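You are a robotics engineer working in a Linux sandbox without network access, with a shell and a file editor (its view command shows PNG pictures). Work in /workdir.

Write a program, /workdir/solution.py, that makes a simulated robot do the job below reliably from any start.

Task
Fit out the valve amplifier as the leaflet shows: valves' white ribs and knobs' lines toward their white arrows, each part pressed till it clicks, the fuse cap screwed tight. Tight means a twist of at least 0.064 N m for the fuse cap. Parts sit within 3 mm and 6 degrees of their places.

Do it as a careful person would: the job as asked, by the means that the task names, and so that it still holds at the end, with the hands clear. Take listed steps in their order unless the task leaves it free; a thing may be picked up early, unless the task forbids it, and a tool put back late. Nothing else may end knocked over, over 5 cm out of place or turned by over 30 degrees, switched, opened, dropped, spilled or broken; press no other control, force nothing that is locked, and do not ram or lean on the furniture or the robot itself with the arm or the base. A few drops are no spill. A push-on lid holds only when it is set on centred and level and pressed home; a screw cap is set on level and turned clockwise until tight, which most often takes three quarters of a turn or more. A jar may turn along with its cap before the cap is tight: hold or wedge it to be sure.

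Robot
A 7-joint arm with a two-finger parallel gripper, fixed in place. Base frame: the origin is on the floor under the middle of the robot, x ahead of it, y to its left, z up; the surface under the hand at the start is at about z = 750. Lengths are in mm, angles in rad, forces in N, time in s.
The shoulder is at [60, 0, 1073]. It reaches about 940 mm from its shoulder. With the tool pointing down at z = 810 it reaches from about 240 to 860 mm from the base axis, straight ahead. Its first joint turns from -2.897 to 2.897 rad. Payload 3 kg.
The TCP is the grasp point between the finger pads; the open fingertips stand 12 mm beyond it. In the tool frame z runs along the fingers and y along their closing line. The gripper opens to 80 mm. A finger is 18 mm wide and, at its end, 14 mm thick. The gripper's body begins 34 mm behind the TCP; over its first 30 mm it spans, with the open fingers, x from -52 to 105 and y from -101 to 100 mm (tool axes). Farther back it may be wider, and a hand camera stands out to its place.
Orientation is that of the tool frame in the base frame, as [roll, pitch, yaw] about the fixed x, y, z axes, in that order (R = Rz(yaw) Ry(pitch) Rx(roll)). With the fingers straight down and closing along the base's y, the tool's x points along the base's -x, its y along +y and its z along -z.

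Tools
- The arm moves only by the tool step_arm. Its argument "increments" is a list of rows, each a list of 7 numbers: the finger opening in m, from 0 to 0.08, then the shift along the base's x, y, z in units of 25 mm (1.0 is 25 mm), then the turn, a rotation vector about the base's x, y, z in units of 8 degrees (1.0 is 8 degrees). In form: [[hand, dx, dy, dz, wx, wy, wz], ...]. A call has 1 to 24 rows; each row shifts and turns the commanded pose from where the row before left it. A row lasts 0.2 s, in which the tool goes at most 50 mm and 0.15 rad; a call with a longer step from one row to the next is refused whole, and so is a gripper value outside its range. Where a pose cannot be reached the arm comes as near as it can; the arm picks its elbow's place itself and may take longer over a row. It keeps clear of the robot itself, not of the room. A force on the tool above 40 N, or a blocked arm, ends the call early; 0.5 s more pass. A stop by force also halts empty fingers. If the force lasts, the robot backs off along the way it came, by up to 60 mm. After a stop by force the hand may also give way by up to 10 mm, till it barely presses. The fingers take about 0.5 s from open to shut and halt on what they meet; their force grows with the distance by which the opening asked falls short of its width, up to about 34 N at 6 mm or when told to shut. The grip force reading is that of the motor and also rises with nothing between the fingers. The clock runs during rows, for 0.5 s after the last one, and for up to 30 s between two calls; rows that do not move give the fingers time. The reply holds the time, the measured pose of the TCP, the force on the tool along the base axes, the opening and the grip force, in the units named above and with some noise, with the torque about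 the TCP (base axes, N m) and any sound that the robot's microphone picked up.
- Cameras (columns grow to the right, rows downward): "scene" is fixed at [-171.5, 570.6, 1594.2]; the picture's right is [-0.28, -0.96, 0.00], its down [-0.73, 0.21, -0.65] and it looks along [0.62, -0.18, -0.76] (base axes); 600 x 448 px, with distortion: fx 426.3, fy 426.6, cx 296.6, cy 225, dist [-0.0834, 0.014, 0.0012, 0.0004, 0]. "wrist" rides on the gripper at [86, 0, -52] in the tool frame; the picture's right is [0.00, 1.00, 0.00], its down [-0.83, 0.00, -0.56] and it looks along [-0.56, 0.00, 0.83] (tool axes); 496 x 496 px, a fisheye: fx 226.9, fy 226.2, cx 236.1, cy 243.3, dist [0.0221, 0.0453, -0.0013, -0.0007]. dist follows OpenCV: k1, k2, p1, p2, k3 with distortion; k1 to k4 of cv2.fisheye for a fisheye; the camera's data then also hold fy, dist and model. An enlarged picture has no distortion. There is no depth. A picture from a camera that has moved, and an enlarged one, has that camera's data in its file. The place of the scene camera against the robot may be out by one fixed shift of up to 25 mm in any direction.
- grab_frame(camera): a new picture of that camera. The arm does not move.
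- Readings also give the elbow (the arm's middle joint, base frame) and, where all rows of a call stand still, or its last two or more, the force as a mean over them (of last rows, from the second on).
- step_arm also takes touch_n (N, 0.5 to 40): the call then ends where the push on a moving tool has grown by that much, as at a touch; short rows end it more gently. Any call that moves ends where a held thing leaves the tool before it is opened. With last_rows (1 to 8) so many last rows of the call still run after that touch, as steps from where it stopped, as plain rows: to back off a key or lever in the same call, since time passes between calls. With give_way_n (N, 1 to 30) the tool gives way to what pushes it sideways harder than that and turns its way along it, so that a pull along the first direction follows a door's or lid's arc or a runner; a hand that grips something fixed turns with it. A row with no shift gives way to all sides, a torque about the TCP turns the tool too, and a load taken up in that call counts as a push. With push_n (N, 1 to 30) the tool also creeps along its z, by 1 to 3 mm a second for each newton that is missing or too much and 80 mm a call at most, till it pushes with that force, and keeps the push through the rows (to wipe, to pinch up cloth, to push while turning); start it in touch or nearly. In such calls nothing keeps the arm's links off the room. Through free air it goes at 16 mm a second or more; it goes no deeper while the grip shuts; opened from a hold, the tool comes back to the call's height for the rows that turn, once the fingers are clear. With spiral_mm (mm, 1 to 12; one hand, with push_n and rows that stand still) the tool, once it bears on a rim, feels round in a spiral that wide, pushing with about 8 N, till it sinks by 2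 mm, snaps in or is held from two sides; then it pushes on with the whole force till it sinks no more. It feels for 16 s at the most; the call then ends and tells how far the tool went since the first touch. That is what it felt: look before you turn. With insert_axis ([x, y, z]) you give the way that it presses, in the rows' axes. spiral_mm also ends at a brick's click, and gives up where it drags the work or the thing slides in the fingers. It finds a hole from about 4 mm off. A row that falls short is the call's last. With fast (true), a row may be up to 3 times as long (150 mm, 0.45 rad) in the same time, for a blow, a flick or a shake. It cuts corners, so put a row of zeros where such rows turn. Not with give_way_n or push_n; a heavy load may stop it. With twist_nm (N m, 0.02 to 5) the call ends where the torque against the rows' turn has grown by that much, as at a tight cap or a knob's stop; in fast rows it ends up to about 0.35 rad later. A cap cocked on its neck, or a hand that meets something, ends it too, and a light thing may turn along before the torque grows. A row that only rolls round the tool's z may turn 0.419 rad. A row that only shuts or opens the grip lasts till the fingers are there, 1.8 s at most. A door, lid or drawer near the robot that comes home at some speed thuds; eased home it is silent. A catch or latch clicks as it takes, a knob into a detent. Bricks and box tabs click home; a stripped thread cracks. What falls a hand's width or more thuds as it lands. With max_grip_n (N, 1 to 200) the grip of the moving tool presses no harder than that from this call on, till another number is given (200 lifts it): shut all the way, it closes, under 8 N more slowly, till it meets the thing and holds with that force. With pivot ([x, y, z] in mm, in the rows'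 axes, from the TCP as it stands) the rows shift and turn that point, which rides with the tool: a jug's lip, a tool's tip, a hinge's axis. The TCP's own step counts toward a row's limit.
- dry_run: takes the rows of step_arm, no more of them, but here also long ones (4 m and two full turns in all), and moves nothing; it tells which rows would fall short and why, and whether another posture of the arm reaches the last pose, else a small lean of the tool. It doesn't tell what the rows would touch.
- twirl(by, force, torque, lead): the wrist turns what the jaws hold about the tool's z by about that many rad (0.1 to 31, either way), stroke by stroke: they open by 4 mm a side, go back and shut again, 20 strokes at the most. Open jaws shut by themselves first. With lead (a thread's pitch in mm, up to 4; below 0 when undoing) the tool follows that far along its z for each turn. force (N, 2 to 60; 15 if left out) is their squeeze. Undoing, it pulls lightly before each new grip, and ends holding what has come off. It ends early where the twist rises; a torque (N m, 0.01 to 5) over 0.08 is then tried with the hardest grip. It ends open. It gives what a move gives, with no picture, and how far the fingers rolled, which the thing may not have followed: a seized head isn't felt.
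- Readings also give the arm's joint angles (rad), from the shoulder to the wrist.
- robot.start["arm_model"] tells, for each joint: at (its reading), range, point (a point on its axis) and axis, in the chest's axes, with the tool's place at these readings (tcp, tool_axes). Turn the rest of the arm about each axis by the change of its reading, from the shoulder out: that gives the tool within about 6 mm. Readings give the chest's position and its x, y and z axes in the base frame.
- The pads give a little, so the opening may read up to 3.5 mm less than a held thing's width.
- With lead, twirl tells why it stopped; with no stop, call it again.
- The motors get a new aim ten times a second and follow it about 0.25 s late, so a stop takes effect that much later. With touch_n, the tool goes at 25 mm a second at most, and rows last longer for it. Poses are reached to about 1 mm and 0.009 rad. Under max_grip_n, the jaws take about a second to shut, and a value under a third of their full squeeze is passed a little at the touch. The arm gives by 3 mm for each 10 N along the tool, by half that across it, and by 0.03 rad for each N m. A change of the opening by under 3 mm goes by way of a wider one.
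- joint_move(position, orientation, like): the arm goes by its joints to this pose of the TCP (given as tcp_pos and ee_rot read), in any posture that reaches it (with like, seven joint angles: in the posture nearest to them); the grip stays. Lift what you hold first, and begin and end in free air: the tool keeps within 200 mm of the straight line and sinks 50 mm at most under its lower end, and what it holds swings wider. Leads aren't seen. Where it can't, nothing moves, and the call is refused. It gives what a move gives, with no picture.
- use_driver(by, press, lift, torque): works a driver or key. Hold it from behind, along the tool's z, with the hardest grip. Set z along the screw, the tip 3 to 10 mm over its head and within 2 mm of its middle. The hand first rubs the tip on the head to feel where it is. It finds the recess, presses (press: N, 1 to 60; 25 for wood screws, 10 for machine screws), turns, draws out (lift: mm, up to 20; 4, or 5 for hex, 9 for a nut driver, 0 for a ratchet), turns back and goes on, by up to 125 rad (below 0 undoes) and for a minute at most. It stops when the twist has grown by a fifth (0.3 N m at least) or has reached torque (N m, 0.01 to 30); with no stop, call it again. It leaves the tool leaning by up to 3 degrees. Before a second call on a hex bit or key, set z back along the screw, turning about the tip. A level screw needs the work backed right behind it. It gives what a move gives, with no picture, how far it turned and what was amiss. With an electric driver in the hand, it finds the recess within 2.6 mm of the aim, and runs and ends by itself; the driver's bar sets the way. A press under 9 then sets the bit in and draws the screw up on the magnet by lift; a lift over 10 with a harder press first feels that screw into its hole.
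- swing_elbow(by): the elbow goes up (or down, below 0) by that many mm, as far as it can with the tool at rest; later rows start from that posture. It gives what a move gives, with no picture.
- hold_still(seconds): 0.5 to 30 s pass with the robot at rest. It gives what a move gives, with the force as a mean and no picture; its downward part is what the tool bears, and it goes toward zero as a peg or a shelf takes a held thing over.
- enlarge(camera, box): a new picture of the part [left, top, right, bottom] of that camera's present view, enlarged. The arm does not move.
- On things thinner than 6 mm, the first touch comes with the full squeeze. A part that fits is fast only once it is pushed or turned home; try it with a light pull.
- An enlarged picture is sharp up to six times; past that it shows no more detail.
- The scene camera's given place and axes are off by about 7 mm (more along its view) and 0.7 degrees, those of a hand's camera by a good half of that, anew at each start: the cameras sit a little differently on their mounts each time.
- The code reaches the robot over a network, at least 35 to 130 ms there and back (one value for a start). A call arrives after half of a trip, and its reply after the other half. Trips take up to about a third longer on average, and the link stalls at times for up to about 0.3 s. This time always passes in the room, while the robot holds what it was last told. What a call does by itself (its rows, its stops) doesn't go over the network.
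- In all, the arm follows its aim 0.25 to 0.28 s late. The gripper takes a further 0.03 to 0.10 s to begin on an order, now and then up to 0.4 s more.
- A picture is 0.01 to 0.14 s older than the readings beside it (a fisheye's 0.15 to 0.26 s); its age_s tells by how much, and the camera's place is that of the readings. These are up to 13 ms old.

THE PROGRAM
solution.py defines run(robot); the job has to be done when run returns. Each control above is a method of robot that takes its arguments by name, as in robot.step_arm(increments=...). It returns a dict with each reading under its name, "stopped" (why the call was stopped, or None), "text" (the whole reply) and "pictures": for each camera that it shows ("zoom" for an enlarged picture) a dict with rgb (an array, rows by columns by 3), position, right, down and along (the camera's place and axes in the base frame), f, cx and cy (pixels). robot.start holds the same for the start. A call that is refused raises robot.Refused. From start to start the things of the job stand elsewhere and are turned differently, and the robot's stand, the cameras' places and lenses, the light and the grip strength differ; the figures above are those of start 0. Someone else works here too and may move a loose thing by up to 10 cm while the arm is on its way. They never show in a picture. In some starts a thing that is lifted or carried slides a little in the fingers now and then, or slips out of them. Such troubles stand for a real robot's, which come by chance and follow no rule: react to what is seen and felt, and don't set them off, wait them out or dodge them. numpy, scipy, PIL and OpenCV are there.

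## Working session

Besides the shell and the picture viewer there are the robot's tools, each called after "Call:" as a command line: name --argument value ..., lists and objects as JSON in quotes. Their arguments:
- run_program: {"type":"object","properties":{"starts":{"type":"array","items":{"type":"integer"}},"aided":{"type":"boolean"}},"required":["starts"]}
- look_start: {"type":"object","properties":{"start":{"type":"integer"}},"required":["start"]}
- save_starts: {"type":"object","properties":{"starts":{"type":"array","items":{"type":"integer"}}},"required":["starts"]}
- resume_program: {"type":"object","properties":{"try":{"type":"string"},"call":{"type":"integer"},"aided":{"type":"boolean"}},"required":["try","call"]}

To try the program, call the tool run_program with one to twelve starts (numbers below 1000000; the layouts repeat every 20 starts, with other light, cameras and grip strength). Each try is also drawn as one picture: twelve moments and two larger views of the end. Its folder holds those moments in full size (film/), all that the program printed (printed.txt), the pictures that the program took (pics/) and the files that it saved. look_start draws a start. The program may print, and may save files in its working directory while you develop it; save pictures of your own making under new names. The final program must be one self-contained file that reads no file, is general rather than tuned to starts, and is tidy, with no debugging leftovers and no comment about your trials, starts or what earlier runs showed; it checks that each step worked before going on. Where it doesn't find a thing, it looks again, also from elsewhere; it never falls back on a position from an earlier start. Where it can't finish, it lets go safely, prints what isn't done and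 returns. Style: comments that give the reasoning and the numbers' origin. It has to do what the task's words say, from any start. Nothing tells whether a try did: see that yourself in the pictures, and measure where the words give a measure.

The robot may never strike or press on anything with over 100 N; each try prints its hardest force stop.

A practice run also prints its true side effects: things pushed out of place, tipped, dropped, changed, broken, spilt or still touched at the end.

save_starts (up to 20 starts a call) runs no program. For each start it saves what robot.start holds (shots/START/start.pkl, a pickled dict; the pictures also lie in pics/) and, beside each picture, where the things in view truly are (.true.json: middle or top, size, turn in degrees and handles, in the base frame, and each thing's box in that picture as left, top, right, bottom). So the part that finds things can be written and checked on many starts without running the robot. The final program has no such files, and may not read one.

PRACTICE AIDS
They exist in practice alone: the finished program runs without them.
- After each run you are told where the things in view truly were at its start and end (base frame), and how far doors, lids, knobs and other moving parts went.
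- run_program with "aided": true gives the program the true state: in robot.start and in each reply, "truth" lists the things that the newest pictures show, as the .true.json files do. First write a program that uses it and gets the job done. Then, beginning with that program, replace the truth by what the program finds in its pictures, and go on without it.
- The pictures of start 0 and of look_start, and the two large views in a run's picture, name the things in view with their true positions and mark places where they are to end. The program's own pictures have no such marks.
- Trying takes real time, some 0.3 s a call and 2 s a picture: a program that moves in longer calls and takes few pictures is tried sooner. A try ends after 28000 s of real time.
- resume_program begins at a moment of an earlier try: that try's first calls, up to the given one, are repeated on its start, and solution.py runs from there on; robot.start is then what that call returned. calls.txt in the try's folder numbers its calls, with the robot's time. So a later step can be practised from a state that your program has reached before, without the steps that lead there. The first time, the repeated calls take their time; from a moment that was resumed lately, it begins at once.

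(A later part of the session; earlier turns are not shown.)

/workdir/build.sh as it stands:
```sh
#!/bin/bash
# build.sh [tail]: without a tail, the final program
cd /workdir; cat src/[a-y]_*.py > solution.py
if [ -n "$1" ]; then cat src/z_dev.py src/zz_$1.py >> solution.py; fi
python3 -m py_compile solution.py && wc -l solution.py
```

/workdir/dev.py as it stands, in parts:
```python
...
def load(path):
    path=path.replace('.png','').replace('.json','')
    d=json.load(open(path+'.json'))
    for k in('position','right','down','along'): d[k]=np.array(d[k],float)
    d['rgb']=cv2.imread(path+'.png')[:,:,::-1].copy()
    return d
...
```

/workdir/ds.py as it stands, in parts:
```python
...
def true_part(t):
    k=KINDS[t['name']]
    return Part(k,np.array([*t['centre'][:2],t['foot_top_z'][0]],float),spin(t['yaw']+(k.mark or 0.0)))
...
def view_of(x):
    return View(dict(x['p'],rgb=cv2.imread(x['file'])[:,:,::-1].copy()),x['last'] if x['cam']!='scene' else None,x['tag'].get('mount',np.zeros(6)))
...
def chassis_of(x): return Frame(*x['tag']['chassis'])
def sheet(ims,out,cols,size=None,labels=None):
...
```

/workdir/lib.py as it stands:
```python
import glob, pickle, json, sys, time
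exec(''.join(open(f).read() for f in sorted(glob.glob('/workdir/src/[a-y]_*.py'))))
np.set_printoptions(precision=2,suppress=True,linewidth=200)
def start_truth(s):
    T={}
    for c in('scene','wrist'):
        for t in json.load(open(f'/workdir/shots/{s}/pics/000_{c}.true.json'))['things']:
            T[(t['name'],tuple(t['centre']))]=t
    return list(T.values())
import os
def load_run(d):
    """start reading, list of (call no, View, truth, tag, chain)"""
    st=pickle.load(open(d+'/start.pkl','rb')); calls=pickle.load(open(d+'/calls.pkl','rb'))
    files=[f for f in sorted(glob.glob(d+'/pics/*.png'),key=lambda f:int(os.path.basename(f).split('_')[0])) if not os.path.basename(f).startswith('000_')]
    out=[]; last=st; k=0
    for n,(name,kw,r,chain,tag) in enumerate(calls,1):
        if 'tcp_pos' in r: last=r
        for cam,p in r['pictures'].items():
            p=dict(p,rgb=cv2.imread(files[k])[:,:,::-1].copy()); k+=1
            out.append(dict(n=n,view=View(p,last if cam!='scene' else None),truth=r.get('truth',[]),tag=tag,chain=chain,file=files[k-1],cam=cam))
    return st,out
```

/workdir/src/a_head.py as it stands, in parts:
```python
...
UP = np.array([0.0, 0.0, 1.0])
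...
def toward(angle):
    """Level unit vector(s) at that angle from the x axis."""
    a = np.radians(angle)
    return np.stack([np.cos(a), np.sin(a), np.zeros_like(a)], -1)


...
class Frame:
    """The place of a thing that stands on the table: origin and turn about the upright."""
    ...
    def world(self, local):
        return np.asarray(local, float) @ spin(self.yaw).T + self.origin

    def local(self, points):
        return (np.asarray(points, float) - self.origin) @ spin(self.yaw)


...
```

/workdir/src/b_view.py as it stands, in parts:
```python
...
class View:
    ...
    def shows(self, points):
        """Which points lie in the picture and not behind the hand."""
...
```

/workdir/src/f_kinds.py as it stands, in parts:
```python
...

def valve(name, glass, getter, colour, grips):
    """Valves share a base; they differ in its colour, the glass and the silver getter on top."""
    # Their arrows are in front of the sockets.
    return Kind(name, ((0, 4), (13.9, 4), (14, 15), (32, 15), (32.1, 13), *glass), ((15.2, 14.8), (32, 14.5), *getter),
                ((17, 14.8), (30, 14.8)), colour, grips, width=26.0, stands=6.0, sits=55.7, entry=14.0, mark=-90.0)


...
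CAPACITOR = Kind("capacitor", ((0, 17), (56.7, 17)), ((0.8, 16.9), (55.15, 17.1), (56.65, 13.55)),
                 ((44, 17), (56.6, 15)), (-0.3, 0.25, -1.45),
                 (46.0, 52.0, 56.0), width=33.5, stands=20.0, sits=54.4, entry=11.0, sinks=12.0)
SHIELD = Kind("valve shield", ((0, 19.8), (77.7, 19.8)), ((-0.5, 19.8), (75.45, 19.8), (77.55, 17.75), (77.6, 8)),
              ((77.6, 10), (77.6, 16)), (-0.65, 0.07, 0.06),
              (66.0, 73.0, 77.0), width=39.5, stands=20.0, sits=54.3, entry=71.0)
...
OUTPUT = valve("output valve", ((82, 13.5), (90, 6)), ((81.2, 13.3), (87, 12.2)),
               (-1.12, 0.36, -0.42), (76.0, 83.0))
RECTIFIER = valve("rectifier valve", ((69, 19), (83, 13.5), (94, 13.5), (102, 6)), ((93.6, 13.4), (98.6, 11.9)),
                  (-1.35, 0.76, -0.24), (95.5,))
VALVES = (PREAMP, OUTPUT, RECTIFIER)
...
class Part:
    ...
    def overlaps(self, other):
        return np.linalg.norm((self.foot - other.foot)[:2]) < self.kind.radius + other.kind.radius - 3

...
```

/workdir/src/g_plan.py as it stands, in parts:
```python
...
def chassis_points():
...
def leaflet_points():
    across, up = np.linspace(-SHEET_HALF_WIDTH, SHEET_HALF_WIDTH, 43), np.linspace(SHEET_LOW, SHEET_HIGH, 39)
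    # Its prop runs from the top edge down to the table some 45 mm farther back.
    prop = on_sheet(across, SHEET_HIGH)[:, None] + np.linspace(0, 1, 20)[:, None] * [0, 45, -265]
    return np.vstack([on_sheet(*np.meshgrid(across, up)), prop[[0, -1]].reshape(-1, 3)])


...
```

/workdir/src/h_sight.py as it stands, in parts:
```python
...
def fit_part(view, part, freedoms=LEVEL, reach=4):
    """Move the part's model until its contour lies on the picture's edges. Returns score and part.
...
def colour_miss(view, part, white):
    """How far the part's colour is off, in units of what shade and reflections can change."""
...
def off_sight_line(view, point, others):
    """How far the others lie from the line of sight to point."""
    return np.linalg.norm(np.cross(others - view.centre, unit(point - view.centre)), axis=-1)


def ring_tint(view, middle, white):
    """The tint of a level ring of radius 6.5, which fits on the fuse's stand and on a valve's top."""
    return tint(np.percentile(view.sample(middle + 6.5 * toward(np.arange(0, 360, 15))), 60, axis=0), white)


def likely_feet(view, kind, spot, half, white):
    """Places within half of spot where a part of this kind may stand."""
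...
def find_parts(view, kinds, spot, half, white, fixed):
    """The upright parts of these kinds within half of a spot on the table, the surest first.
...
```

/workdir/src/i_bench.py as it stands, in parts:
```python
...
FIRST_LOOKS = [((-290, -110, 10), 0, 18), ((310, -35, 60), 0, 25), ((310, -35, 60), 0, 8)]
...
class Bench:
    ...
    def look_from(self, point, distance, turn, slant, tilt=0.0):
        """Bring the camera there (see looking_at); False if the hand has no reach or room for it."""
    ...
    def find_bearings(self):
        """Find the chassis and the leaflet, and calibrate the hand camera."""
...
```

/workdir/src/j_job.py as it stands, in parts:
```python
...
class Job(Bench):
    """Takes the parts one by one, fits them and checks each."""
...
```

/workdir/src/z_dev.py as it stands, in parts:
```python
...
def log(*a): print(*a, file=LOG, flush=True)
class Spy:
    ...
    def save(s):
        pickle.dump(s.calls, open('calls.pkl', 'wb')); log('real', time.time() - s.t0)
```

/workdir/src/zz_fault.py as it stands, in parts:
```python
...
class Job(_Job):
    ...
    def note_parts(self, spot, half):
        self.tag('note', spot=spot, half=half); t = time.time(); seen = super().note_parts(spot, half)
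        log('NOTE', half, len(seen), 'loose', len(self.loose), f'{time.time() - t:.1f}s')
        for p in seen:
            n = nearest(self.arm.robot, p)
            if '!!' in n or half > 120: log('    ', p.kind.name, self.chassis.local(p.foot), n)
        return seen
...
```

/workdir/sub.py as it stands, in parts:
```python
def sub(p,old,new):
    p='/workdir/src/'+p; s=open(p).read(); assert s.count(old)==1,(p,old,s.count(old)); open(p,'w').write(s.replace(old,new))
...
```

```bash
cd /workdir && cat > r3.py <<'EOF'
from ds import *
P=[x for f in ('idx2','idx3','idx4') for x in pickle.load(open(f+'.pkl','rb'))]
runs=['023_start95','024_start102','024_start109','025_start115','025_start117','027_start155']
seenf=set(); ims=[]; L=[]
for x in P:
    if x['run'] in runs and x['what']=='note' and x['cam']=='zoom' and x['file'] not in seenf and x['tag']['half']>120 and x['n']<40:
        seenf.add(x['file']); ch=chassis_of(x)
        if ch.local(x['tag']['spot'])[0]<150: continue
        v=view_of(x); w=x['tag']['white']; spot=np.r_[x['tag']['spot'][:2],750]
        lf=Frame(*x['tag']['leaflet']); fixed=np.vstack([ch.world(chassis_points()), lf.world(leaflet_points())])
        ps=find_parts(v,[*VALVES,SHIELD,CAPACITOR],spot,150,w,fixed)
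        ims.append(v.rgb*1.2); L.append(x['run']+' '+str(x['n']))
        for t in x['truth']:
            if t['name']=='output valve':
                p=true_part(t); s,q=fit_part(v,p,reach=2)
                feet=likely_feet(v,OUTPUT,spot+6*UP,150,w)
                ok=any(a.kind is OUTPUT and a.overlaps(p) for a in ps)
                print(x['run'],x['n'],'OK ' if ok else 'MISS',ch.local(p.foot)[:2].round(),'score %.2f miss %.2f'%(s,colour_miss(v,q,w)),'ring %.2f'%ring_tint(v,p.foot+88*UP,w)[0],'peak %.1f'%min([np.linalg.norm(f-p.foot) for f in feet],default=99),'shows',v.shows(np.array([p.foot,p.top])),'fixed %.0f'%off_sight_line(v,p.top,fixed).min(),[a.kind.name for a in ps if a.overlaps(p) and not ok])
sheet(ims,'/tmp/m.png',4,350,L)
EOF
python3 r3.py
```

```text
023_start95 16 OK  [285.  38.] score 0.32 miss 0.49 ring -1.19 peak 1.7 shows [ True  True] fixed 117 []
023_start95 16 MISS [405.  -6.] score 0.30 miss 1.99 ring -1.20 peak 3.1 shows [ True  True] fixed 244 []
023_start95 18 MISS [285.  38.] score 0.36 miss 1.13 ring -1.30 peak 0.9 shows [ True  True] fixed 118 []
023_start95 18 MISS [405.  -6.] score 0.25 miss 1.82 ring -1.30 peak 2.0 shows [ True  True] fixed 243 []
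024_start102 16 MISS [285. 130.] score 0.21 miss 0.41 ring -0.97 peak 54.4 shows [ True False] fixed 140 []
024_start102 16 MISS [409.  95.] score 0.27 miss 2.00 ring -1.32 peak 21.9 shows [ True  True] fixed 236 []
024_start102 18 MISS [285. 130.] score 0.33 miss 0.49 ring -0.97 peak 36.3 shows [ True False] fixed 139 []
024_start102 18 MISS [409.  95.] score 0.22 miss 1.66 ring -0.99 peak 64.0 shows [ True False] fixed 238 []
024_start109 16 MISS [251.  61.] score 0.26 miss 1.93 ring -1.18 peak 1.1 shows [ True  True] fixed 82 []
024_start109 16 MISS [379.  75.] score 0.30 miss 0.55 ring -1.27 peak 2.4 shows [ True  True] fixed 216 []
024_start109 18 MISS [251.  61.] score 0.29 miss 0.53 ring -1.06 peak 0.1 shows [ True  True] fixed 75 []
024_start109 18 MISS [379.  75.] score 0.28 miss 0.38 ring -1.18 peak 0.9 shows [ True  True] fixed 217 []
025_start115 24 OK  [285.  35.] score 0.38 miss 0.48 ring -1.16 peak 0.4 shows [ True  True] fixed 117 []
025_start115 24 MISS [405.  -9.] score 0.35 miss 1.83 ring -1.11 peak 1.6 shows [ True  True] fixed 243 []
025_start115 27 OK  [285.  35.] score 0.41 miss 0.91 ring -1.18 peak 0.8 shows [ True  True] fixed 119 []
025_start115 27 MISS [405.  -9.] score 0.29 miss 1.80 ring -1.19 peak 1.0 shows [ True  True] fixed 241 []
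025_start117 23 MISS [243.   2.] score 0.30 miss 1.33 ring -1.17 peak 0.7 shows [ True  True] fixed 55 []
025_start117 23 OK  [372.  18.] score 0.37 miss 0.77 ring -1.26 peak 1.1 shows [ True  True] fixed 216 []
025_start117 26 MISS [243.   2.] score 0.22 miss 1.97 ring -1.13 peak 0.8 shows [ True  True] fixed 54 []
025_start117 26 OK  [372.  18.] score 0.33 miss 0.51 ring -1.21 peak 1.9 shows [ True  True] fixed 215 []
027_start155 26 OK  [284.  37.] score 0.37 miss 0.84 ring -1.25 peak 0.3 shows [ True  True] fixed 116 []
027_start155 26 MISS [405.  -7.] score 0.32 miss 1.91 ring -1.31 peak 1.3 shows [ True  True] fixed 244 []
027_start155 29 OK  [284.  37.] score 0.38 miss 0.98 ring -1.18 peak 0.3 shows [ True  True] fixed 118 []
027_start155 29 MISS [405.  -7.] score 0.26 miss 1.95 ring -1.25 peak 0.7 shows [ True  True] fixed 242 []
```

View /tmp/m.png

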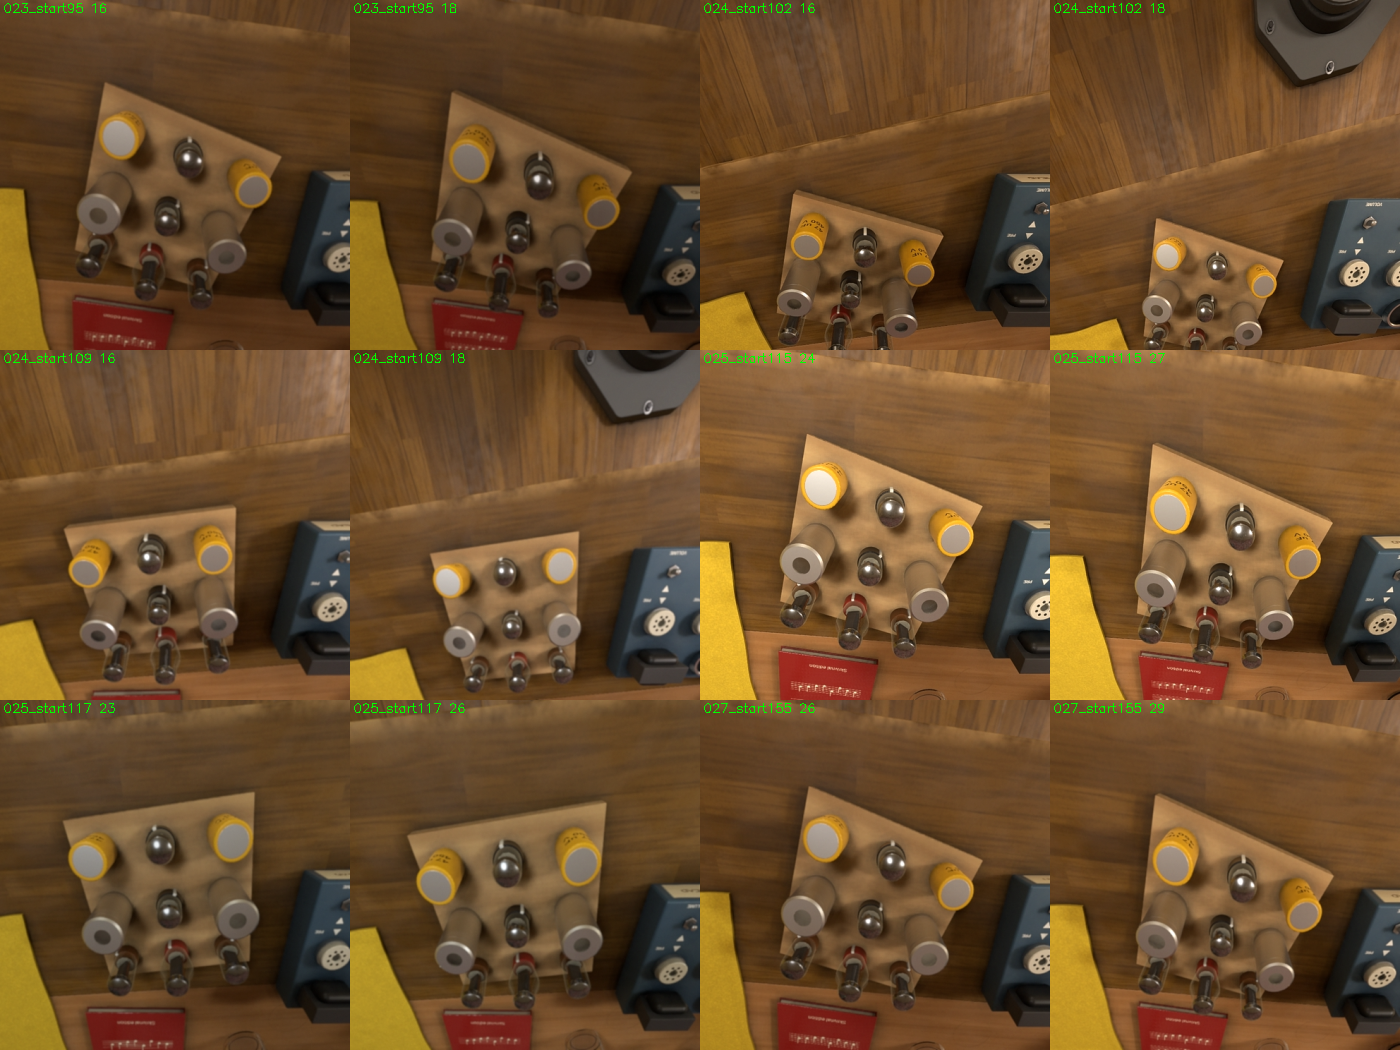

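```bash
cd /workdir && cat src/zz_survey.py; cat sub.py; cat src/zz_fault.py | tail -30
```

```text
def run(robot):
    spy = Spy(robot)
    try:
        arm = Arm(spy); st = robot.start
        sc, rough = max((spot_chassis(v) for v in (View(st['pictures']['wrist'], st), View(st['pictures']['scene']))), key=lambda x: x[0])
        H = rough.yaw + 90
        over = pose_at(rough.world([0, -60, 330]), H)
        up = arm.aim.copy(); up[2] = max(up[2], over[2]); o2 = over.copy(); o2[2] = up[2]
        arm.move(up, o2, over, rest=2)
        spy.tag = dict(what='overview'); v = arm.picture()
        sc2, ch = find_sockets(v, rough); log('sockets', sc, sc2, ch)
        H = ch.yaw + 90; S = []
        for dist, h, tilt, slant in ((280, 0, 0, 25), (220, 75, 0, 30), (210, 10, 15, 34), (230, -10, -15, 20), (220, -75, 0, 30)):
            arm.move(looking_at(ch.world(SOCKETS[2]), dist, H + h, tilt, slant), rest=2)
            spy.tag = dict(what='calib'); v = arm.zoom(ch.world(SOCKETS + [[-25, 0, 0], [0, 0, 0], [0, 0, 0], [0, 0, 0], [25, 0, 0]]))
            S.append((v, pin_holes(v, ch, SOCKETS, 12)))
            if len(S) == 1: ch, _, m = fit_chassis(S, ch, arm.mount, False)
        ch, arm.mount, m = fit_chassis(S, ch, arm.mount, True); log('cal', [len(h) for _, h in S], ch, arm.mount[:3], np.degrees(arm.mount[3:]), m)
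        for name, spot, d in (('tray', [320, -10, 40], 300), ('board', [-290, -110, 10], 330)):
            c = ch.world(spot); goal = looking_at(c, d, H, 0, 15)
            a = arm.aim.copy(); a[2] = max(a[2], goal[2]); b = goal.copy(); b[2] = a[2]
            arm.move(a, b, goal, rest=2)
            spy.tag = dict(what=name + '_wide'); arm.picture()
            spy.tag = dict(what=name); arm.zoom(c + grid([-150, 150], [-150, 150]).reshape(-1, 3) @ spin(ch.yaw).T)
        spy.tag = dict(what='leaflet'); arm.zoom(ch.world([[-400, 50, 130]]))
    finally:
        spy.save()
def sub(p,old,new):
    p='/workdir/src/'+p; s=open(p).read(); assert s.count(old)==1,(p,old,s.count(old)); open(p,'w').write(s.replace(old,new))
def span(p,a,b):
    s=open('/workdir/src/'+p).read(); i=s.index(a); return s[i:s.index(b,i)]
        log('STEP', kind.name, place[:2], number)
        try: super().attempt(kind, place, number)
        except Trouble as e:
            log('!!TROUBLE', e); self.tag('trouble'); self.arm.picture(); self.arm.picture('scene')
            log('!!truth', [(t['centre'], t['tilt']) for t in self.arm.robot.truth if t['name'] == kind.name]); raise
def run(robot):
    spy = Spy(robot)
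    try: _run(spy)
    except Exception: log('!!CRASH', traceback.format_exc()); print(traceback.format_exc()[-600:])
    finally: spy.save()
_Watch = Job
class Job(_Watch):
    empty = False
    def tag(self, what, part=None, **more): super().tag('empty' if self.empty else what, part, **more)
    def outlooks(self):
        g = super().outlooks(); next(g)
        yield from g
    def attempt(self, kind, place, number):
        self.number = number
        super().attempt(kind, place, number)
    def press(self, goal):
        if len(self.fitted) == len(STEPS) - 1: raise Trouble('injected: no click')
        super().press(goal)
    def insert(self, place):
        kind = self.held.kind
        if self.number == 0 and all(p.kind is not kind for p in self.fitted):
            self.travel(shifted(self.home(place), (kind.entry + 16) * UP)); self.put_back()
            log('EMPTY'); self.empty = True; list(self.on_seat(kind, place)); self.empty = False; self.taken = None
            raise Trouble('injected: put back')
        return super().insert(place)
```

```bash
cd /workdir && python3 - <<'EOF'
from sub import *
sub('f_kinds.py','''def valve(name, glass, getter, colour, grips):''','''def valve(name, glass, getter, colour, grips, sure=0.26):''')
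sub('f_kinds.py','''                ((17, 14.8), (30, 14.8)), colour, grips, width=26.0, stands=6.0, sits=55.7, entry=14.0, mark=-90.0)''',
'''                ((17, 14.8), (30, 14.8)), colour, grips, width=26.0, stands=6.0, sits=55.7, entry=14.0, mark=-90.0,
                sure=sure)''')
sub('f_kinds.py','''(-1.35, 0.76, -0.24), (95.5,))''','''(-1.35, 0.76, -0.24), (95.5,), sure=0.17)   # its bulge blurs edges, but no other base is red''')
EOF
cat > src/zz_stock.py <<'EOF'
import traceback
def run(robot):
    spy = Spy(robot)
    try:
        job = Job(spy); job.find_bearings()
        def tag(**more): spy.tag = dict(what='note', mount=job.arm.mount, chassis=(job.chassis.origin, job.chassis.yaw), leaflet=(job.leaflet.origin, job.leaflet.yaw), white=job.white, part=None, **more)
        def tally(parts):
            good = [p for p in parts if p.kind.height > 50 and any(t['name'] == p.kind.name and np.linalg.norm(t['centre'] - p.middle) < 4 for t in T)]
            return ''.join(sorted(p.kind.name[0] for p in good)), ''.join(sorted(p.kind.name[0] for p in parts if p.kind.height > 50 and p not in good))
        T = list(spy.truth)
        for spot, turn, slant in FIRST_LOOKS[1:]:
            if job.look_from(job.chassis.world(spot), 300, turn, slant):
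                tag(spot=job.chassis.world(spot), half=150, look=('first', slant)); seen = job.note_parts(job.chassis.world(spot), 150); T += spy.truth
                log('LOOK first', slant, 0, *tally(seen))
        tall = [p.foot for p in job.loose if p.kind.height > 50]
        spot = np.r_[np.mean(tall, 0)[:2], 810] + 20 * toward(job.heading)
        for turn, slant in ((0, 5), (30, 15), (60, 15), (90, 15), (90, 28), (60, 28), (-30, 15), (-60, 15), (-60, 28), (-90, 28), (-90, 15)):
            if job.look_from(spot, 260, turn, slant):
                tag(spot=spot, half=150, look=(turn, slant)); seen = job.note_parts(spot, 150); T += spy.truth
                log('LOOK', turn, slant, 0, *tally(seen))
            else: log('LOOK', turn, slant, 0, '-')
    except Exception: print(traceback.format_exc())
    finally: spy.save()
EOF
./build.sh stock
```

```text
1607 solution.py
```

Call:
run_program --starts '[220,222,229,235,237,223,224,227,228,234]' --aided true

```text
start 220: the program ran to its end; ended at 105 s after 57 calls; force stops 0; side effects: none; picture: runs/030_start220/film.png
truly, at the start (base frame, mm): amplifier chassis middle [601.0, 415.0, 805.0], turned -45.0 degrees; fuse middle [313.0, 465.0, 772.0], turned -43.0 degrees; rectifier valve middle [793.0, 176.0, 807.0], turned -6.0 degrees; output valve middle [738.0, 209.0, 801.0], turned -51.0 degrees; output valve middle [847.0, 142.0, 801.0], turned 4.0 degrees; preamp valve middle [759.0, 121.0, 790.0], turned -61.0 degrees; preamp valve middle [726.0, 67.0, 790.0], turned -16.0 degrees; valve shield middle [705.0, 155.0, 809.0], turned -31.0 degrees; capacitor middle [671.0, 101.0, 798.0], turned -31.0 degrees; valve shield middle [814.0, 88.0, 809.0], turned -31.0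 degrees; capacitor middle [781.0, 34.0, 798.0], turned -31.0 degrees; pointer knob middle [256.0, 588.0, 766.0], turned -13.0 degrees; pointer knob middle [288.0, 558.0, 766.0], turned -68.0 degrees; pointer knob middle [320.0, 527.0, 766.0], turned -33.0 degrees; pointer knob middle [352.0, 497.0, 766.0], turned -88.0 degrees; lamp jewel middle [230.0, 544.0, 766.0], turned -43.0 degrees
truly, at the end (base frame, mm): amplifier chassis middle [601.0, 415.0, 805.0], turned -45.0 degrees; fuse middle [313.0, 465.0, 772.0], turned -43.0 degrees; rectifier valve middle [793.0, 176.0, 807.0], turned -6.0 degrees; output valve middle [738.0, 209.0, 801.0], turned -51.0 degrees; output valve middle [847.0, 142.0, 801.0], turned 4.0 degrees; preamp valve middle [759.0, 121.0, 790.0], turned -61.0 degrees; preamp valve middle [726.0, 67.0, 790.0], turned -16.0 degrees; valve shield middle [705.0, 155.0, 809.0], turned -31.0 degrees; capacitor middle [671.0, 101.0, 798.0], turned -31.0 degrees; valve shield middle [814.0, 88.0, 809.0], turned -31.0 degrees; capacitor middle [781.0, 34.0, 798.0], turned -31.0 degrees; pointer knob middle [256.0, 588.0, 766.0], turned -13.0 degrees; pointer knob middle [288.0, 558.0, 766.0], turned -68.0 degrees; pointer knob middle [320.0, 527.0, 766.0], turned -33.0 degrees; pointer knob middle [352.0, 497.0, 766.0], turned -88.0 degrees; lamp jewel middle [230.0, 544.0, 766.0], turned -43.0 degrees

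start 222: the program ran to its end; ended at 105 s after 57 calls; force stops 0; side effects: none; picture: runs/030_start222/film.png
truly, at the start (base frame, mm): amplifier chassis middle [562.0, 360.0, 805.0], turned -56.0 degrees; fuse middle [302.0, 444.0, 772.0], turned -53.0 degrees; rectifier valve middle [851.0, 136.0, 807.0], turned -47.0 degrees; output valve middle [830.0, 197.0, 801.0], turned -92.0 degrees; output valve middle [870.0, 75.0, 801.0], turned -37.0 degrees; preamp valve middle [789.0, 117.0, 790.0], turned -102.0 degrees; preamp valve middle [728.0, 97.0, 790.0], turned -57.0 degrees; valve shield middle [770.0, 177.0, 809.0], turned -72.0 degrees; capacitor middle [709.0, 158.0, 798.0], turned -72.0 degrees; valve shield middle [809.0, 56.0, 809.0], turned -72.0 degrees; capacitor middle [748.0, 36.0, 798.0], turned -72.0 degrees; pointer knob middle [267.0, 575.0, 766.0], turned -23.0 degrees; pointer knob middle [293.0, 540.0, 766.0], turned -78.0 degrees; pointer knob middle [320.0, 505.0, 766.0], turned -43.0 degrees; pointer knob middle [346.0, 469.0, 766.0], turned -98.0 degrees; lamp jewel middle [234.0, 537.0, 766.0], turned -53.0 degrees
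truly, at the end (base frame, mm): amplifier chassis middle [562.0, 360.0, 805.0], turned -56.0 degrees; fuse middle [302.0, 444.0, 772.0], turned -53.0 degrees; rectifier valve middle [851.0, 136.0, 807.0], turned -47.0 degrees; output valve middle [830.0, 197.0, 801.0], turned -92.0 degrees; output valve middle [870.0, 75.0, 801.0], turned -37.0 degrees; preamp valve middle [789.0, 117.0, 790.0], turned -102.0 degrees; preamp valve middle [728.0, 97.0, 790.0], turned -57.0 degrees; valve shield middle [770.0, 177.0, 809.0], turned -72.0 degrees; capacitor middle [709.0, 158.0, 798.0], turned -72.0 degrees; valve shield middle [809.0, 56.0, 809.0], turned -72.0 degrees; capacitor middle [748.0, 36.0, 798.0], turned -72.0 degrees; pointer knob middle [267.0, 575.0, 766.0], turned -23.0 degrees; pointer knob middle [293.0, 540.0, 766.0], turned -78.0 degrees; pointer knob middle [320.0, 505.0, 766.0], turned -43.0 degrees; pointer knob middle [346.0, 469.0, 766.0], turned -98.0 degrees; lamp jewel middle [234.0, 537.0, 766.0], turned -53.0 degrees

start 229: the program ran to its end; ended at 109 s after 57 calls; force stops 0; side effects: none; picture: runs/030_start229/film.png
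truly, at the start (base frame, mm): amplifier chassis middle [555.0, 362.0, 805.0], turned -51.0 degrees; fuse middle [310.0, 456.0, 772.0], turned -40.0 degrees; rectifier valve middle [804.0, 158.0, 807.0], turned -20.0 degrees; output valve middle [758.0, 203.0, 801.0], turned -65.0 degrees; output valve middle [849.0, 112.0, 801.0], turned -10.0 degrees; preamp valve middle [758.0, 113.0, 790.0], turned -75.0 degrees; preamp valve middle [714.0, 67.0, 790.0], turned -30.0 degrees; valve shield middle [714.0, 158.0, 809.0], turned -45.0 degrees; capacitor middle [669.0, 113.0, 798.0], turned -45.0 degrees; valve shield middle [804.0, 68.0, 809.0], turned -45.0 degrees; capacitor middle [759.0, 22.0, 798.0], turned -45.0 degrees; pointer knob middle [247.0, 576.0, 766.0], turned -10.0 degrees; pointer knob middle [280.0, 547.0, 766.0], turned -65.0 degrees; pointer knob middle [314.0, 519.0, 766.0], turned -30.0 degrees; pointer knob middle [347.0, 490.0, 766.0], turned -85.0 degrees; lamp jewel middle [222.0, 530.0, 766.0], turned -40.0 degrees
truly, at the end (base frame, mm): amplifier chassis middle [555.0, 362.0, 805.0], turned -51.0 degrees; rectifier valve middle [804.0, 158.0, 807.0], turned -20.0 degrees; output valve middle [758.0, 203.0, 801.0], turned -65.0 degrees; output valve middle [849.0, 112.0, 801.0], turned -10.0 degrees; preamp valve middle [758.0, 113.0, 790.0], turned -75.0 degrees; preamp valve middle [714.0, 67.0, 790.0], turned -30.0 degrees; valve shield middle [714.0, 158.0, 809.0], turned -45.0 degrees; capacitor middle [669.0, 113.0, 798.0], turned -45.0 degrees; valve shield middle [804.0, 68.0, 809.0], turned -45.0 degrees; capacitor middle [759.0, 22.0, 798.0], turned -45.0 degrees; pointer knob middle [247.0, 576.0, 766.0], turned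 -10.0 degrees; pointer knob middle [280.0, 547.0, 766.0], turned -65.0 degrees; pointer knob middle [314.0, 519.0, 766.0], turned -30.0 degrees; pointer knob middle [347.0, 490.0, 766.0], turned -85.0 degrees; lamp jewel middle [222.0, 530.0, 766.0], turned -40.0 degrees; fuse cap middle [266.0, 493.0, 767.0], turned -40.0 degrees

start 235: the program ran to its end; ended at 105 s after 56 calls; force stops 0; side effects: none; picture: runs/030_start235/film.png
truly, at the start (base frame, mm): amplifier chassis middle [567.0, 359.0, 805.0], turned -39.0 degrees; fuse middle [324.0, 422.0, 772.0], turned -48.0 degrees; rectifier valve middle [844.0, 154.0, 807.0], turned -34.0 degrees; output valve middle [811.0, 208.0, 801.0], turned -79.0 degrees; output valve middle [877.0, 98.0, 801.0], turned -24.0 degrees; preamp valve middle [789.0, 121.0, 790.0], turned -89.0 degrees; preamp valve middle [734.0, 87.0, 790.0], turned -44.0 degrees; valve shield middle [756.0, 175.0, 809.0], turned -59.0 degrees; capacitor middle [702.0, 142.0, 798.0], turned -59.0 degrees; valve shield middle [822.0, 66.0, 809.0], turned -59.0 degrees; capacitor middle [768.0, 33.0, 798.0], turned -59.0 degrees; pointer knob middle [278.0, 549.0, 766.0], turned -18.0 degrees; pointer knob middle [307.0, 516.0, 766.0], turned -73.0 degrees; pointer knob middle [336.0, 483.0, 766.0], turned -38.0 degrees; pointer knob middle [365.0, 450.0, 766.0], turned -93.0 degrees; lamp jewel middle [248.0, 508.0, 766.0], turned -48.0 degrees
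truly, at the end (base frame, mm): amplifier chassis middle [567.0, 359.0, 805.0], turned -39.0 degrees; rectifier valve middle [844.0, 154.0, 807.0], turned -34.0 degrees; output valve middle [811.0, 208.0, 801.0], turned -79.0 degrees; output valve middle [877.0, 98.0, 801.0], turned -24.0 degrees; preamp valve middle [789.0, 121.0, 790.0], turned -89.0 degrees; preamp valve middle [734.0, 87.0, 790.0], turned -44.0 degrees; valve shield middle [756.0, 175.0, 809.0], turned -59.0 degrees; capacitor middle [702.0, 142.0, 798.0], turned -59.0 degrees; valve shield middle [822.0, 66.0, 809.0], turned -59.0 degrees; capacitor middle [768.0, 33.0, 798.0], turned -59.0 degrees; pointer knob middle [278.0, 549.0, 766.0], turned -18.0 degrees; pointer knob middle [307.0, 516.0, 766.0], turned -73.0 degrees; pointer knob middle [336.0, 483.0, 766.0], turned -38.0 degrees; pointer knob middle [365.0, 450.0, 766.0], turned -93.0 degrees; lamp jewel middle [248.0, 508.0, 766.0], turned -48.0 degrees; fuse cap middle [285.0, 465.0, 767.0], turned -48.0 degrees

start 237: the program ran to its end; ended at 103 s after 56 calls; force stops 0; side effects: none; picture: runs/030_start237/film.png
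truly, at the start (base frame, mm): amplifier chassis middle [606.0, 395.0, 805.0], turned -48.0 degrees; fuse middle [312.0, 433.0, 772.0], turned -49.0 degrees; rectifier valve middle [817.0, 172.0, 807.0], turned -17.0 degrees; output valve middle [769.0, 214.0, 801.0], turned -62.0 degrees; output valve middle [865.0, 129.0, 801.0], turned -7.0 degrees; preamp valve middle [774.0, 124.0, 790.0], turned -72.0 degrees; preamp valve middle [732.0, 76.0, 790.0], turned -27.0 degrees; valve shield middle [727.0, 167.0, 809.0], turned -42.0 degrees; capacitor middle [684.0, 119.0, 798.0], turned -42.0 degrees; valve shield middle [822.0, 82.0, 809.0], turned -42.0 degrees; capacitor middle [780.0, 34.0, 798.0], turned -42.0 degrees; pointer knob middle [266.0, 560.0, 766.0], turned -19.0 degrees; pointer knob middle [295.0, 527.0, 766.0], turned -74.0 degrees; pointer knob middle [324.0, 494.0, 766.0], turned -39.0 degrees; pointer knob middle [353.0, 461.0, 766.0], turned -94.0 degrees; lamp jewel middle [235.0, 519.0, 766.0], turned -49.0 degrees
truly, at the end (base frame, mm): amplifier chassis middle [606.0, 395.0, 805.0], turned -48.0 degrees; fuse middle [312.0, 433.0, 772.0], turned -49.0 degrees; rectifier valve middle [817.0, 172.0, 807.0], turned -17.0 degrees; output valve middle [769.0, 214.0, 801.0], turned -62.0 degrees; output valve middle [865.0, 129.0, 801.0], turned -7.0 degrees; preamp valve middle [774.0, 124.0, 790.0], turned -72.0 degrees; preamp valve middle [732.0, 76.0, 790.0], turned -27.0 degrees; valve shield middle [727.0, 167.0, 809.0], turned -42.0 degrees; capacitor middle [684.0, 119.0, 798.0], turned -42.0 degrees; valve shield middle [822.0, 82.0, 809.0], turned -42.0 degrees; capacitor middle [780.0, 34.0, 798.0], turned -42.0 degrees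; pointer knob middle [266.0, 560.0, 766.0], turned -19.0 degrees; pointer knob middle [295.0, 527.0, 766.0], turned -74.0 degrees; pointer knob middle [324.0, 494.0, 766.0], turned -39.0 degrees; pointer knob middle [353.0, 461.0, 766.0], turned -94.0 degrees; lamp jewel middle [235.0, 519.0, 766.0], turned -49.0 degrees

start 223: the program ran to its end; ended at 101 s after 56 calls; force stops 0; side effects: none; picture: runs/030_start223/film.png
truly, at the start (base frame, mm): amplifier chassis middle [578.0, 385.0, 805.0], turned -47.0 degrees; rectifier valve middle [799.0, 146.0, 807.0], turned -29.0 degrees; output valve middle [761.0, 197.0, 801.0], turned -74.0 degrees; output valve middle [837.0, 94.0, 801.0], turned -19.0 degrees; preamp valve middle [747.0, 108.0, 790.0], turned -84.0 degrees; preamp valve middle [696.0, 70.0, 790.0], turned -39.0 degrees; valve shield middle [710.0, 160.0, 809.0], turned -54.0 degrees; capacitor middle [658.0, 122.0, 798.0], turned -54.0 degrees; valve shield middle [786.0, 57.0, 809.0], turned -54.0 degrees; capacitor middle [734.0, 19.0, 798.0], turned -54.0 degrees; pointer knob middle [232.0, 597.0, 766.0], turned -9.0 degrees; pointer knob middle [266.0, 570.0, 766.0], turned -64.0 degrees; pointer knob middle [301.0, 542.0, 766.0], turned -29.0 degrees; pointer knob middle [335.0, 514.0, 766.0], turned -84.0 degrees; lamp jewel middle [209.0, 551.0, 766.0], turned -39.0 degrees; fuse cap middle [254.0, 516.0, 767.0], turned -39.0 degrees
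truly, at the end (base frame, mm): amplifier chassis middle [578.0, 385.0, 805.0], turned -47.0 degrees; rectifier valve middle [799.0, 146.0, 807.0], turned -29.0 degrees; output valve middle [761.0, 197.0, 801.0], turned -74.0 degrees; output valve middle [837.0, 94.0, 801.0], turned -19.0 degrees; preamp valve middle [747.0, 108.0, 790.0], turned -84.0 degrees; preamp valve middle [696.0, 70.0, 790.0], turned -39.0 degrees; valve shield middle [710.0, 160.0, 809.0], turned -54.0 degrees; capacitor middle [658.0, 122.0, 798.0], turned -54.0 degrees; valve shield middle [786.0, 57.0, 809.0], turned -54.0 degrees; capacitor middle [734.0, 19.0, 798.0], turned -54.0 degrees; pointer knob middle [232.0, 597.0, 766.0], turned -9.0 degrees; pointer knob middle [266.0, 570.0, 766.0], turned -64.0 degrees; pointer knob middle [301.0, 542.0, 766.0], turned -29.0 degrees; pointer knob middle [335.0, 514.0, 766.0], turned -84.0 degrees; lamp jewel middle [209.0, 551.0, 766.0], turned -39.0 degrees; fuse cap middle [254.0, 516.0, 767.0], turned -39.0 degrees

start 224: the program ran to its end; ended at 102 s after 57 calls; force stops 0; side effects: none; picture: runs/030_start224/film.png
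truly, at the start (base frame, mm): amplifier chassis middle [571.0, 372.0, 805.0], turned -45.0 degrees; fuse middle [282.0, 453.0, 772.0], turned -42.0 degrees; rectifier valve middle [827.0, 174.0, 807.0], turned -25.0 degrees; output valve middle [786.0, 223.0, 801.0], turned -70.0 degrees; output valve middle [868.0, 124.0, 801.0], turned -15.0 degrees; preamp valve middle [777.0, 133.0, 790.0], turned -80.0 degrees; preamp valve middle [728.0, 91.0, 790.0], turned -35.0 degrees; valve shield middle [737.0, 182.0, 809.0], turned -50.0 degrees; capacitor middle [688.0, 141.0, 798.0], turned -50.0 degrees; valve shield middle [819.0, 84.0, 809.0], turned -50.0 degrees; capacitor middle [770.0, 43.0, 798.0], turned -50.0 degrees; pointer knob middle [222.0, 575.0, 766.0], turned -12.0 degrees; pointer knob middle [254.0, 545.0, 766.0], turned -67.0 degrees; pointer knob middle [287.0, 516.0, 766.0], turned -32.0 degrees; pointer knob middle [320.0, 487.0, 766.0], turned -87.0 degrees; lamp jewel middle [196.0, 530.0, 766.0], turned -42.0 degrees
truly, at the end (base frame, mm): amplifier chassis middle [571.0, 372.0, 805.0], turned -45.0 degrees; fuse middle [282.0, 453.0, 772.0], turned -42.0 degrees; rectifier valve middle [827.0, 174.0, 807.0], turned -25.0 degrees; output valve middle [786.0, 223.0, 801.0], turned -70.0 degrees; output valve middle [868.0, 124.0, 801.0], turned -15.0 degrees; preamp valve middle [777.0, 133.0, 790.0], turned -80.0 degrees; preamp valve middle [728.0, 91.0, 790.0], turned -35.0 degrees; valve shield middle [737.0, 182.0, 809.0], turned -50.0 degrees; capacitor middle [688.0, 141.0, 798.0], turned -50.0 degrees; valve shield middle [819.0, 84.0, 809.0], turned -50.0 degrees; capacitor middle [770.0, 43.0, 798.0], turned -50.0 degrees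; pointer knob middle [222.0, 575.0, 766.0], turned -12.0 degrees; pointer knob middle [254.0, 545.0, 766.0], turned -67.0 degrees; pointer knob middle [287.0, 516.0, 766.0], turned -32.0 degrees; pointer knob middle [320.0, 487.0, 766.0], turned -87.0 degrees; lamp jewel middle [196.0, 530.0, 766.0], turned -42.0 degrees

start 227: the program ran to its end; ended at 108 s after 56 calls; force stops 0; side effects: none; picture: runs/030_start227/film.png
truly, at the start (base frame, mm): amplifier chassis middle [579.0, 395.0, 805.0], turned -42.0 degrees; fuse middle [333.0, 440.0, 772.0], turned -45.0 degrees; rectifier valve middle [783.0, 136.0, 807.0], turned -20.0 degrees; output valve middle [737.0, 181.0, 801.0], turned -65.0 degrees; output valve middle [828.0, 90.0, 801.0], turned -10.0 degrees; preamp valve middle [737.0, 91.0, 790.0], turned -75.0 degrees; preamp valve middle [692.0, 45.0, 790.0], turned -30.0 degrees; valve shield middle [692.0, 136.0, 809.0], turned -45.0 degrees; capacitor middle [647.0, 91.0, 798.0], turned -45.0 degrees; valve shield middle [783.0, 46.0, 809.0], turned -45.0 degrees; capacitor middle [737.0, 1.0, 798.0], turned -45.0 degrees; pointer knob middle [279.0, 565.0, 766.0], turned -15.0 degrees; pointer knob middle [310.0, 534.0, 766.0], turned -70.0 degrees; pointer knob middle [341.0, 503.0, 766.0], turned -35.0 degrees; pointer knob middle [372.0, 471.0, 766.0], turned -90.0 degrees; lamp jewel middle [252.0, 522.0, 766.0], turned -45.0 degrees
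truly, at the end (base frame, mm): amplifier chassis middle [579.0, 395.0, 805.0], turned -42.0 degrees; rectifier valve middle [783.0, 136.0, 807.0], turned -20.0 degrees; output valve middle [737.0, 181.0, 801.0], turned -65.0 degrees; output valve middle [828.0, 90.0, 801.0], turned -10.0 degrees; preamp valve middle [737.0, 91.0, 790.0], turned -75.0 degrees; preamp valve middle [692.0, 45.0, 790.0], turned -30.0 degrees; valve shield middle [692.0, 136.0, 809.0], turned -45.0 degrees; capacitor middle [647.0, 91.0, 798.0], turned -45.0 degrees; valve shield middle [783.0, 46.0, 809.0], turned -45.0 degrees; capacitor middle [737.0, 1.0, 798.0], turned -45.0 degrees; pointer knob middle [279.0, 565.0, 766.0], turned -15.0 degrees; pointer knob middle [310.0, 534.0, 766.0], turned -70.0 degrees; pointer knob middle [341.0, 503.0, 766.0], turned -35.0 degrees; pointer knob middle [372.0, 471.0, 766.0], turned -90.0 degrees; lamp jewel middle [252.0, 522.0, 766.0], turned -45.0 degrees; fuse cap middle [292.0, 481.0, 767.0], turned -45.0 degrees

start 228: the program ran to its end; ended at 101 s after 56 calls; force stops 0; side effects: none; picture: runs/030_start228/film.png
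truly, at the start (base frame, mm): amplifier chassis middle [563.0, 384.0, 805.0], turned -44.0 degrees; fuse middle [293.0, 477.0, 772.0], turned -35.0 degrees; rectifier valve middle [794.0, 175.0, 807.0], turned -32.0 degrees; output valve middle [759.0, 229.0, 801.0], turned -77.0 degrees; output valve middle [828.0, 121.0, 801.0], turned -22.0 degrees; preamp valve middle [739.0, 141.0, 790.0], turned -87.0 degrees; preamp valve middle [686.0, 106.0, 790.0], turned -42.0 degrees; valve shield middle [706.0, 195.0, 809.0], turned -57.0 degrees; capacitor middle [652.0, 160.0, 798.0], turned -57.0 degrees; valve shield middle [774.0, 87.0, 809.0], turned -57.0 degrees; capacitor middle [721.0, 53.0, 798.0], turned -57.0 degrees; pointer knob middle [219.0, 590.0, 766.0], turned -5.0 degrees; pointer knob middle [255.0, 565.0, 766.0], turned -60.0 degrees; pointer knob middle [291.0, 539.0, 766.0], turned -25.0 degrees; pointer knob middle [327.0, 514.0, 766.0], turned -80.0 degrees; lamp jewel middle [199.0, 543.0, 766.0], turned -35.0 degrees
truly, at the end (base frame, mm): amplifier chassis middle [563.0, 384.0, 805.0], turned -44.0 degrees; rectifier valve middle [794.0, 175.0, 807.0], turned -32.0 degrees; output valve middle [759.0, 229.0, 801.0], turned -77.0 degrees; output valve middle [828.0, 121.0, 801.0], turned -22.0 degrees; preamp valve middle [739.0, 141.0, 790.0], turned -87.0 degrees; preamp valve middle [686.0, 106.0, 790.0], turned -42.0 degrees; valve shield middle [706.0, 195.0, 809.0], turned -57.0 degrees; capacitor middle [652.0, 160.0, 798.0], turned -57.0 degrees; valve shield middle [774.0, 87.0, 809.0], turned -57.0 degrees; capacitor middle [721.0, 53.0, 798.0], turned -57.0 degrees; pointer knob middle [219.0, 590.0, 766.0], turned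 -5.0 degrees; pointer knob middle [255.0, 565.0, 766.0], turned -60.0 degrees; pointer knob middle [291.0, 539.0, 766.0], turned -25.0 degrees; pointer knob middle [327.0, 514.0, 766.0], turned -80.0 degrees; lamp jewel middle [199.0, 543.0, 766.0], turned -35.0 degrees; fuse cap middle [245.0, 510.0, 767.0], turned -35.0 degrees

start 234: the program ran to its end; ended at 107 s after 57 calls; force stops 0; side effects: none; picture: runs/030_start234/film.png
truly, at the start (base frame, mm): amplifier chassis middle [569.0, 353.0, 805.0], turned -46.0 degrees; fuse middle [315.0, 438.0, 772.0], turned -39.0 degrees; rectifier valve middle [813.0, 195.0, 807.0], turned -14.0 degrees; output valve middle [762.0, 235.0, 801.0], turned -59.0 degrees; output valve middle [863.0, 155.0, 801.0], turned -4.0 degrees; preamp valve middle [772.0, 145.0, 790.0], turned -69.0 degrees; preamp valve middle [732.0, 95.0, 790.0], turned -24.0 degrees; valve shield middle [723.0, 185.0, 809.0], turned -39.0 degrees; capacitor middle [683.0, 135.0, 798.0], turned -39.0 degrees; valve shield middle [823.0, 105.0, 809.0], turned -39.0 degrees; capacitor middle [783.0, 55.0, 798.0], turned -39.0 degrees; pointer knob middle [248.0, 556.0, 766.0], turned -9.0 degrees; pointer knob middle [283.0, 529.0, 766.0], turned -64.0 degrees; pointer knob middle [317.0, 501.0, 766.0], turned -29.0 degrees; pointer knob middle [351.0, 474.0, 766.0], turned -84.0 degrees; lamp jewel middle [225.0, 510.0, 766.0], turned -39.0 degrees
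truly, at the end (base frame, mm): amplifier chassis middle [569.0, 353.0, 805.0], turned -46.0 degrees; rectifier valve middle [813.0, 195.0, 807.0], turned -14.0 degrees; output valve middle [762.0, 235.0, 801.0], turned -59.0 degrees; output valve middle [863.0, 155.0, 801.0], turned -4.0 degrees; preamp valve middle [772.0, 145.0, 790.0], turned -69.0 degrees; preamp valve middle [732.0, 95.0, 790.0], turned -24.0 degrees; valve shield middle [723.0, 185.0, 809.0], turned -39.0 degrees; capacitor middle [683.0, 135.0, 798.0], turned -39.0 degrees; valve shield middle [823.0, 105.0, 809.0], turned -39.0 degrees; capacitor middle [783.0, 55.0, 798.0], turned -39.0 degrees; pointer knob middle [248.0, 556.0, 766.0], turned -9.0 degrees; pointer knob middle [283.0, 529.0, 766.0], turned -64.0 degrees; pointer knob middle [317.0, 501.0, 766.0], turned -29.0 degrees; pointer knob middle [351.0, 474.0, 766.0], turned -84.0 degrees; lamp jewel middle [225.0, 510.0, 766.0], turned -39.0 degrees; fuse cap middle [270.0, 475.0, 767.0], turned -39.0 degrees
```

```bash
cd /workdir; python3 - <<'EOF'
import glob,re
from collections import defaultdict
D=defaultdict(list)
for d in sorted(glob.glob('runs/030_*')):
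    for l in open(d+'/x.txt'):
        if l.startswith('LOOK'):
            w=l.split(); D[(w[1],w[2])].append((w[4] if len(w)>4 else '').replace('cc','').replace('vv','').replace('pp','P')+('!'+w[5] if len(w)>5 else ''))
for k,v in D.items(): print(f'{k[0]:>6}{k[1]:>3} ',' '.join(f'{x:9s}' for x in v))
EOF
```

```text
 first 25  ooPr      P         oopr!o    Pr        cooPr     oPr       oPr       Pr        oPr       ooPr     
 first  8  oPr       cP!c      cooprv!o  cooPr     coopr     coopr!o   ooPr      ooPr      oPr       oPr      
     0  5  oPr       Pr        opv       ooPr      cooPv     op!opp    oPr       oPr       oPr       oPr      
    30 15  cooPr     ooPr      cooprv    cooPr     cooPr     cooPr     cooPr     ooPr      coopr     cooPr    
    60 15  cooPr     ooPr      cooPr     cooPr     cooPrv    ooPr      cooPr!c   coPr!c    ooPr!c    cooPr    
    90 15  cooPr     ooPr      cooPrv    cooPr     cooPrv    ooP!o     cooPr     oPrv!c    ooPv!o    cooPr    
    90 28  coPrv     oPr       oPrv      oPrv!p    oPrv      coPrv     oPrv      coPrv     coPrv     oPrv     
    60 28  oPr       ooPr      ooPr      ooPrv     ooPr      cooPrv    ooPr      coPrv     ooPr      oPr      
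   -30 15  cooPr!c   ooPr      cooPr     ooPr      ooPr!c    ooPr      ooPr      ooPr      oPr       ooPr     
   -60 15  cooPr     ooPr      oopr!o    ooPr!c    ooprv!o   cooPr     cooPr     ooPr      ooPr      ooPr     
   -60 28  cooPr     oPr       cooPr!c   ooPr      cooPr     ooPr      cooPr     ooPr      oPr       cooPr    
   -90 28  coPrv     ooPr      cooPr     cooPr!o   coPrv     cooPr     coPrv     cor       cooPr     coPrv    
   -90 15  ooprv!p   ooPrv     ooprv!o   ooprv!o   oopr!o    cooPr     oopr!o    coopr!o   ooPr      oopr!o   
```

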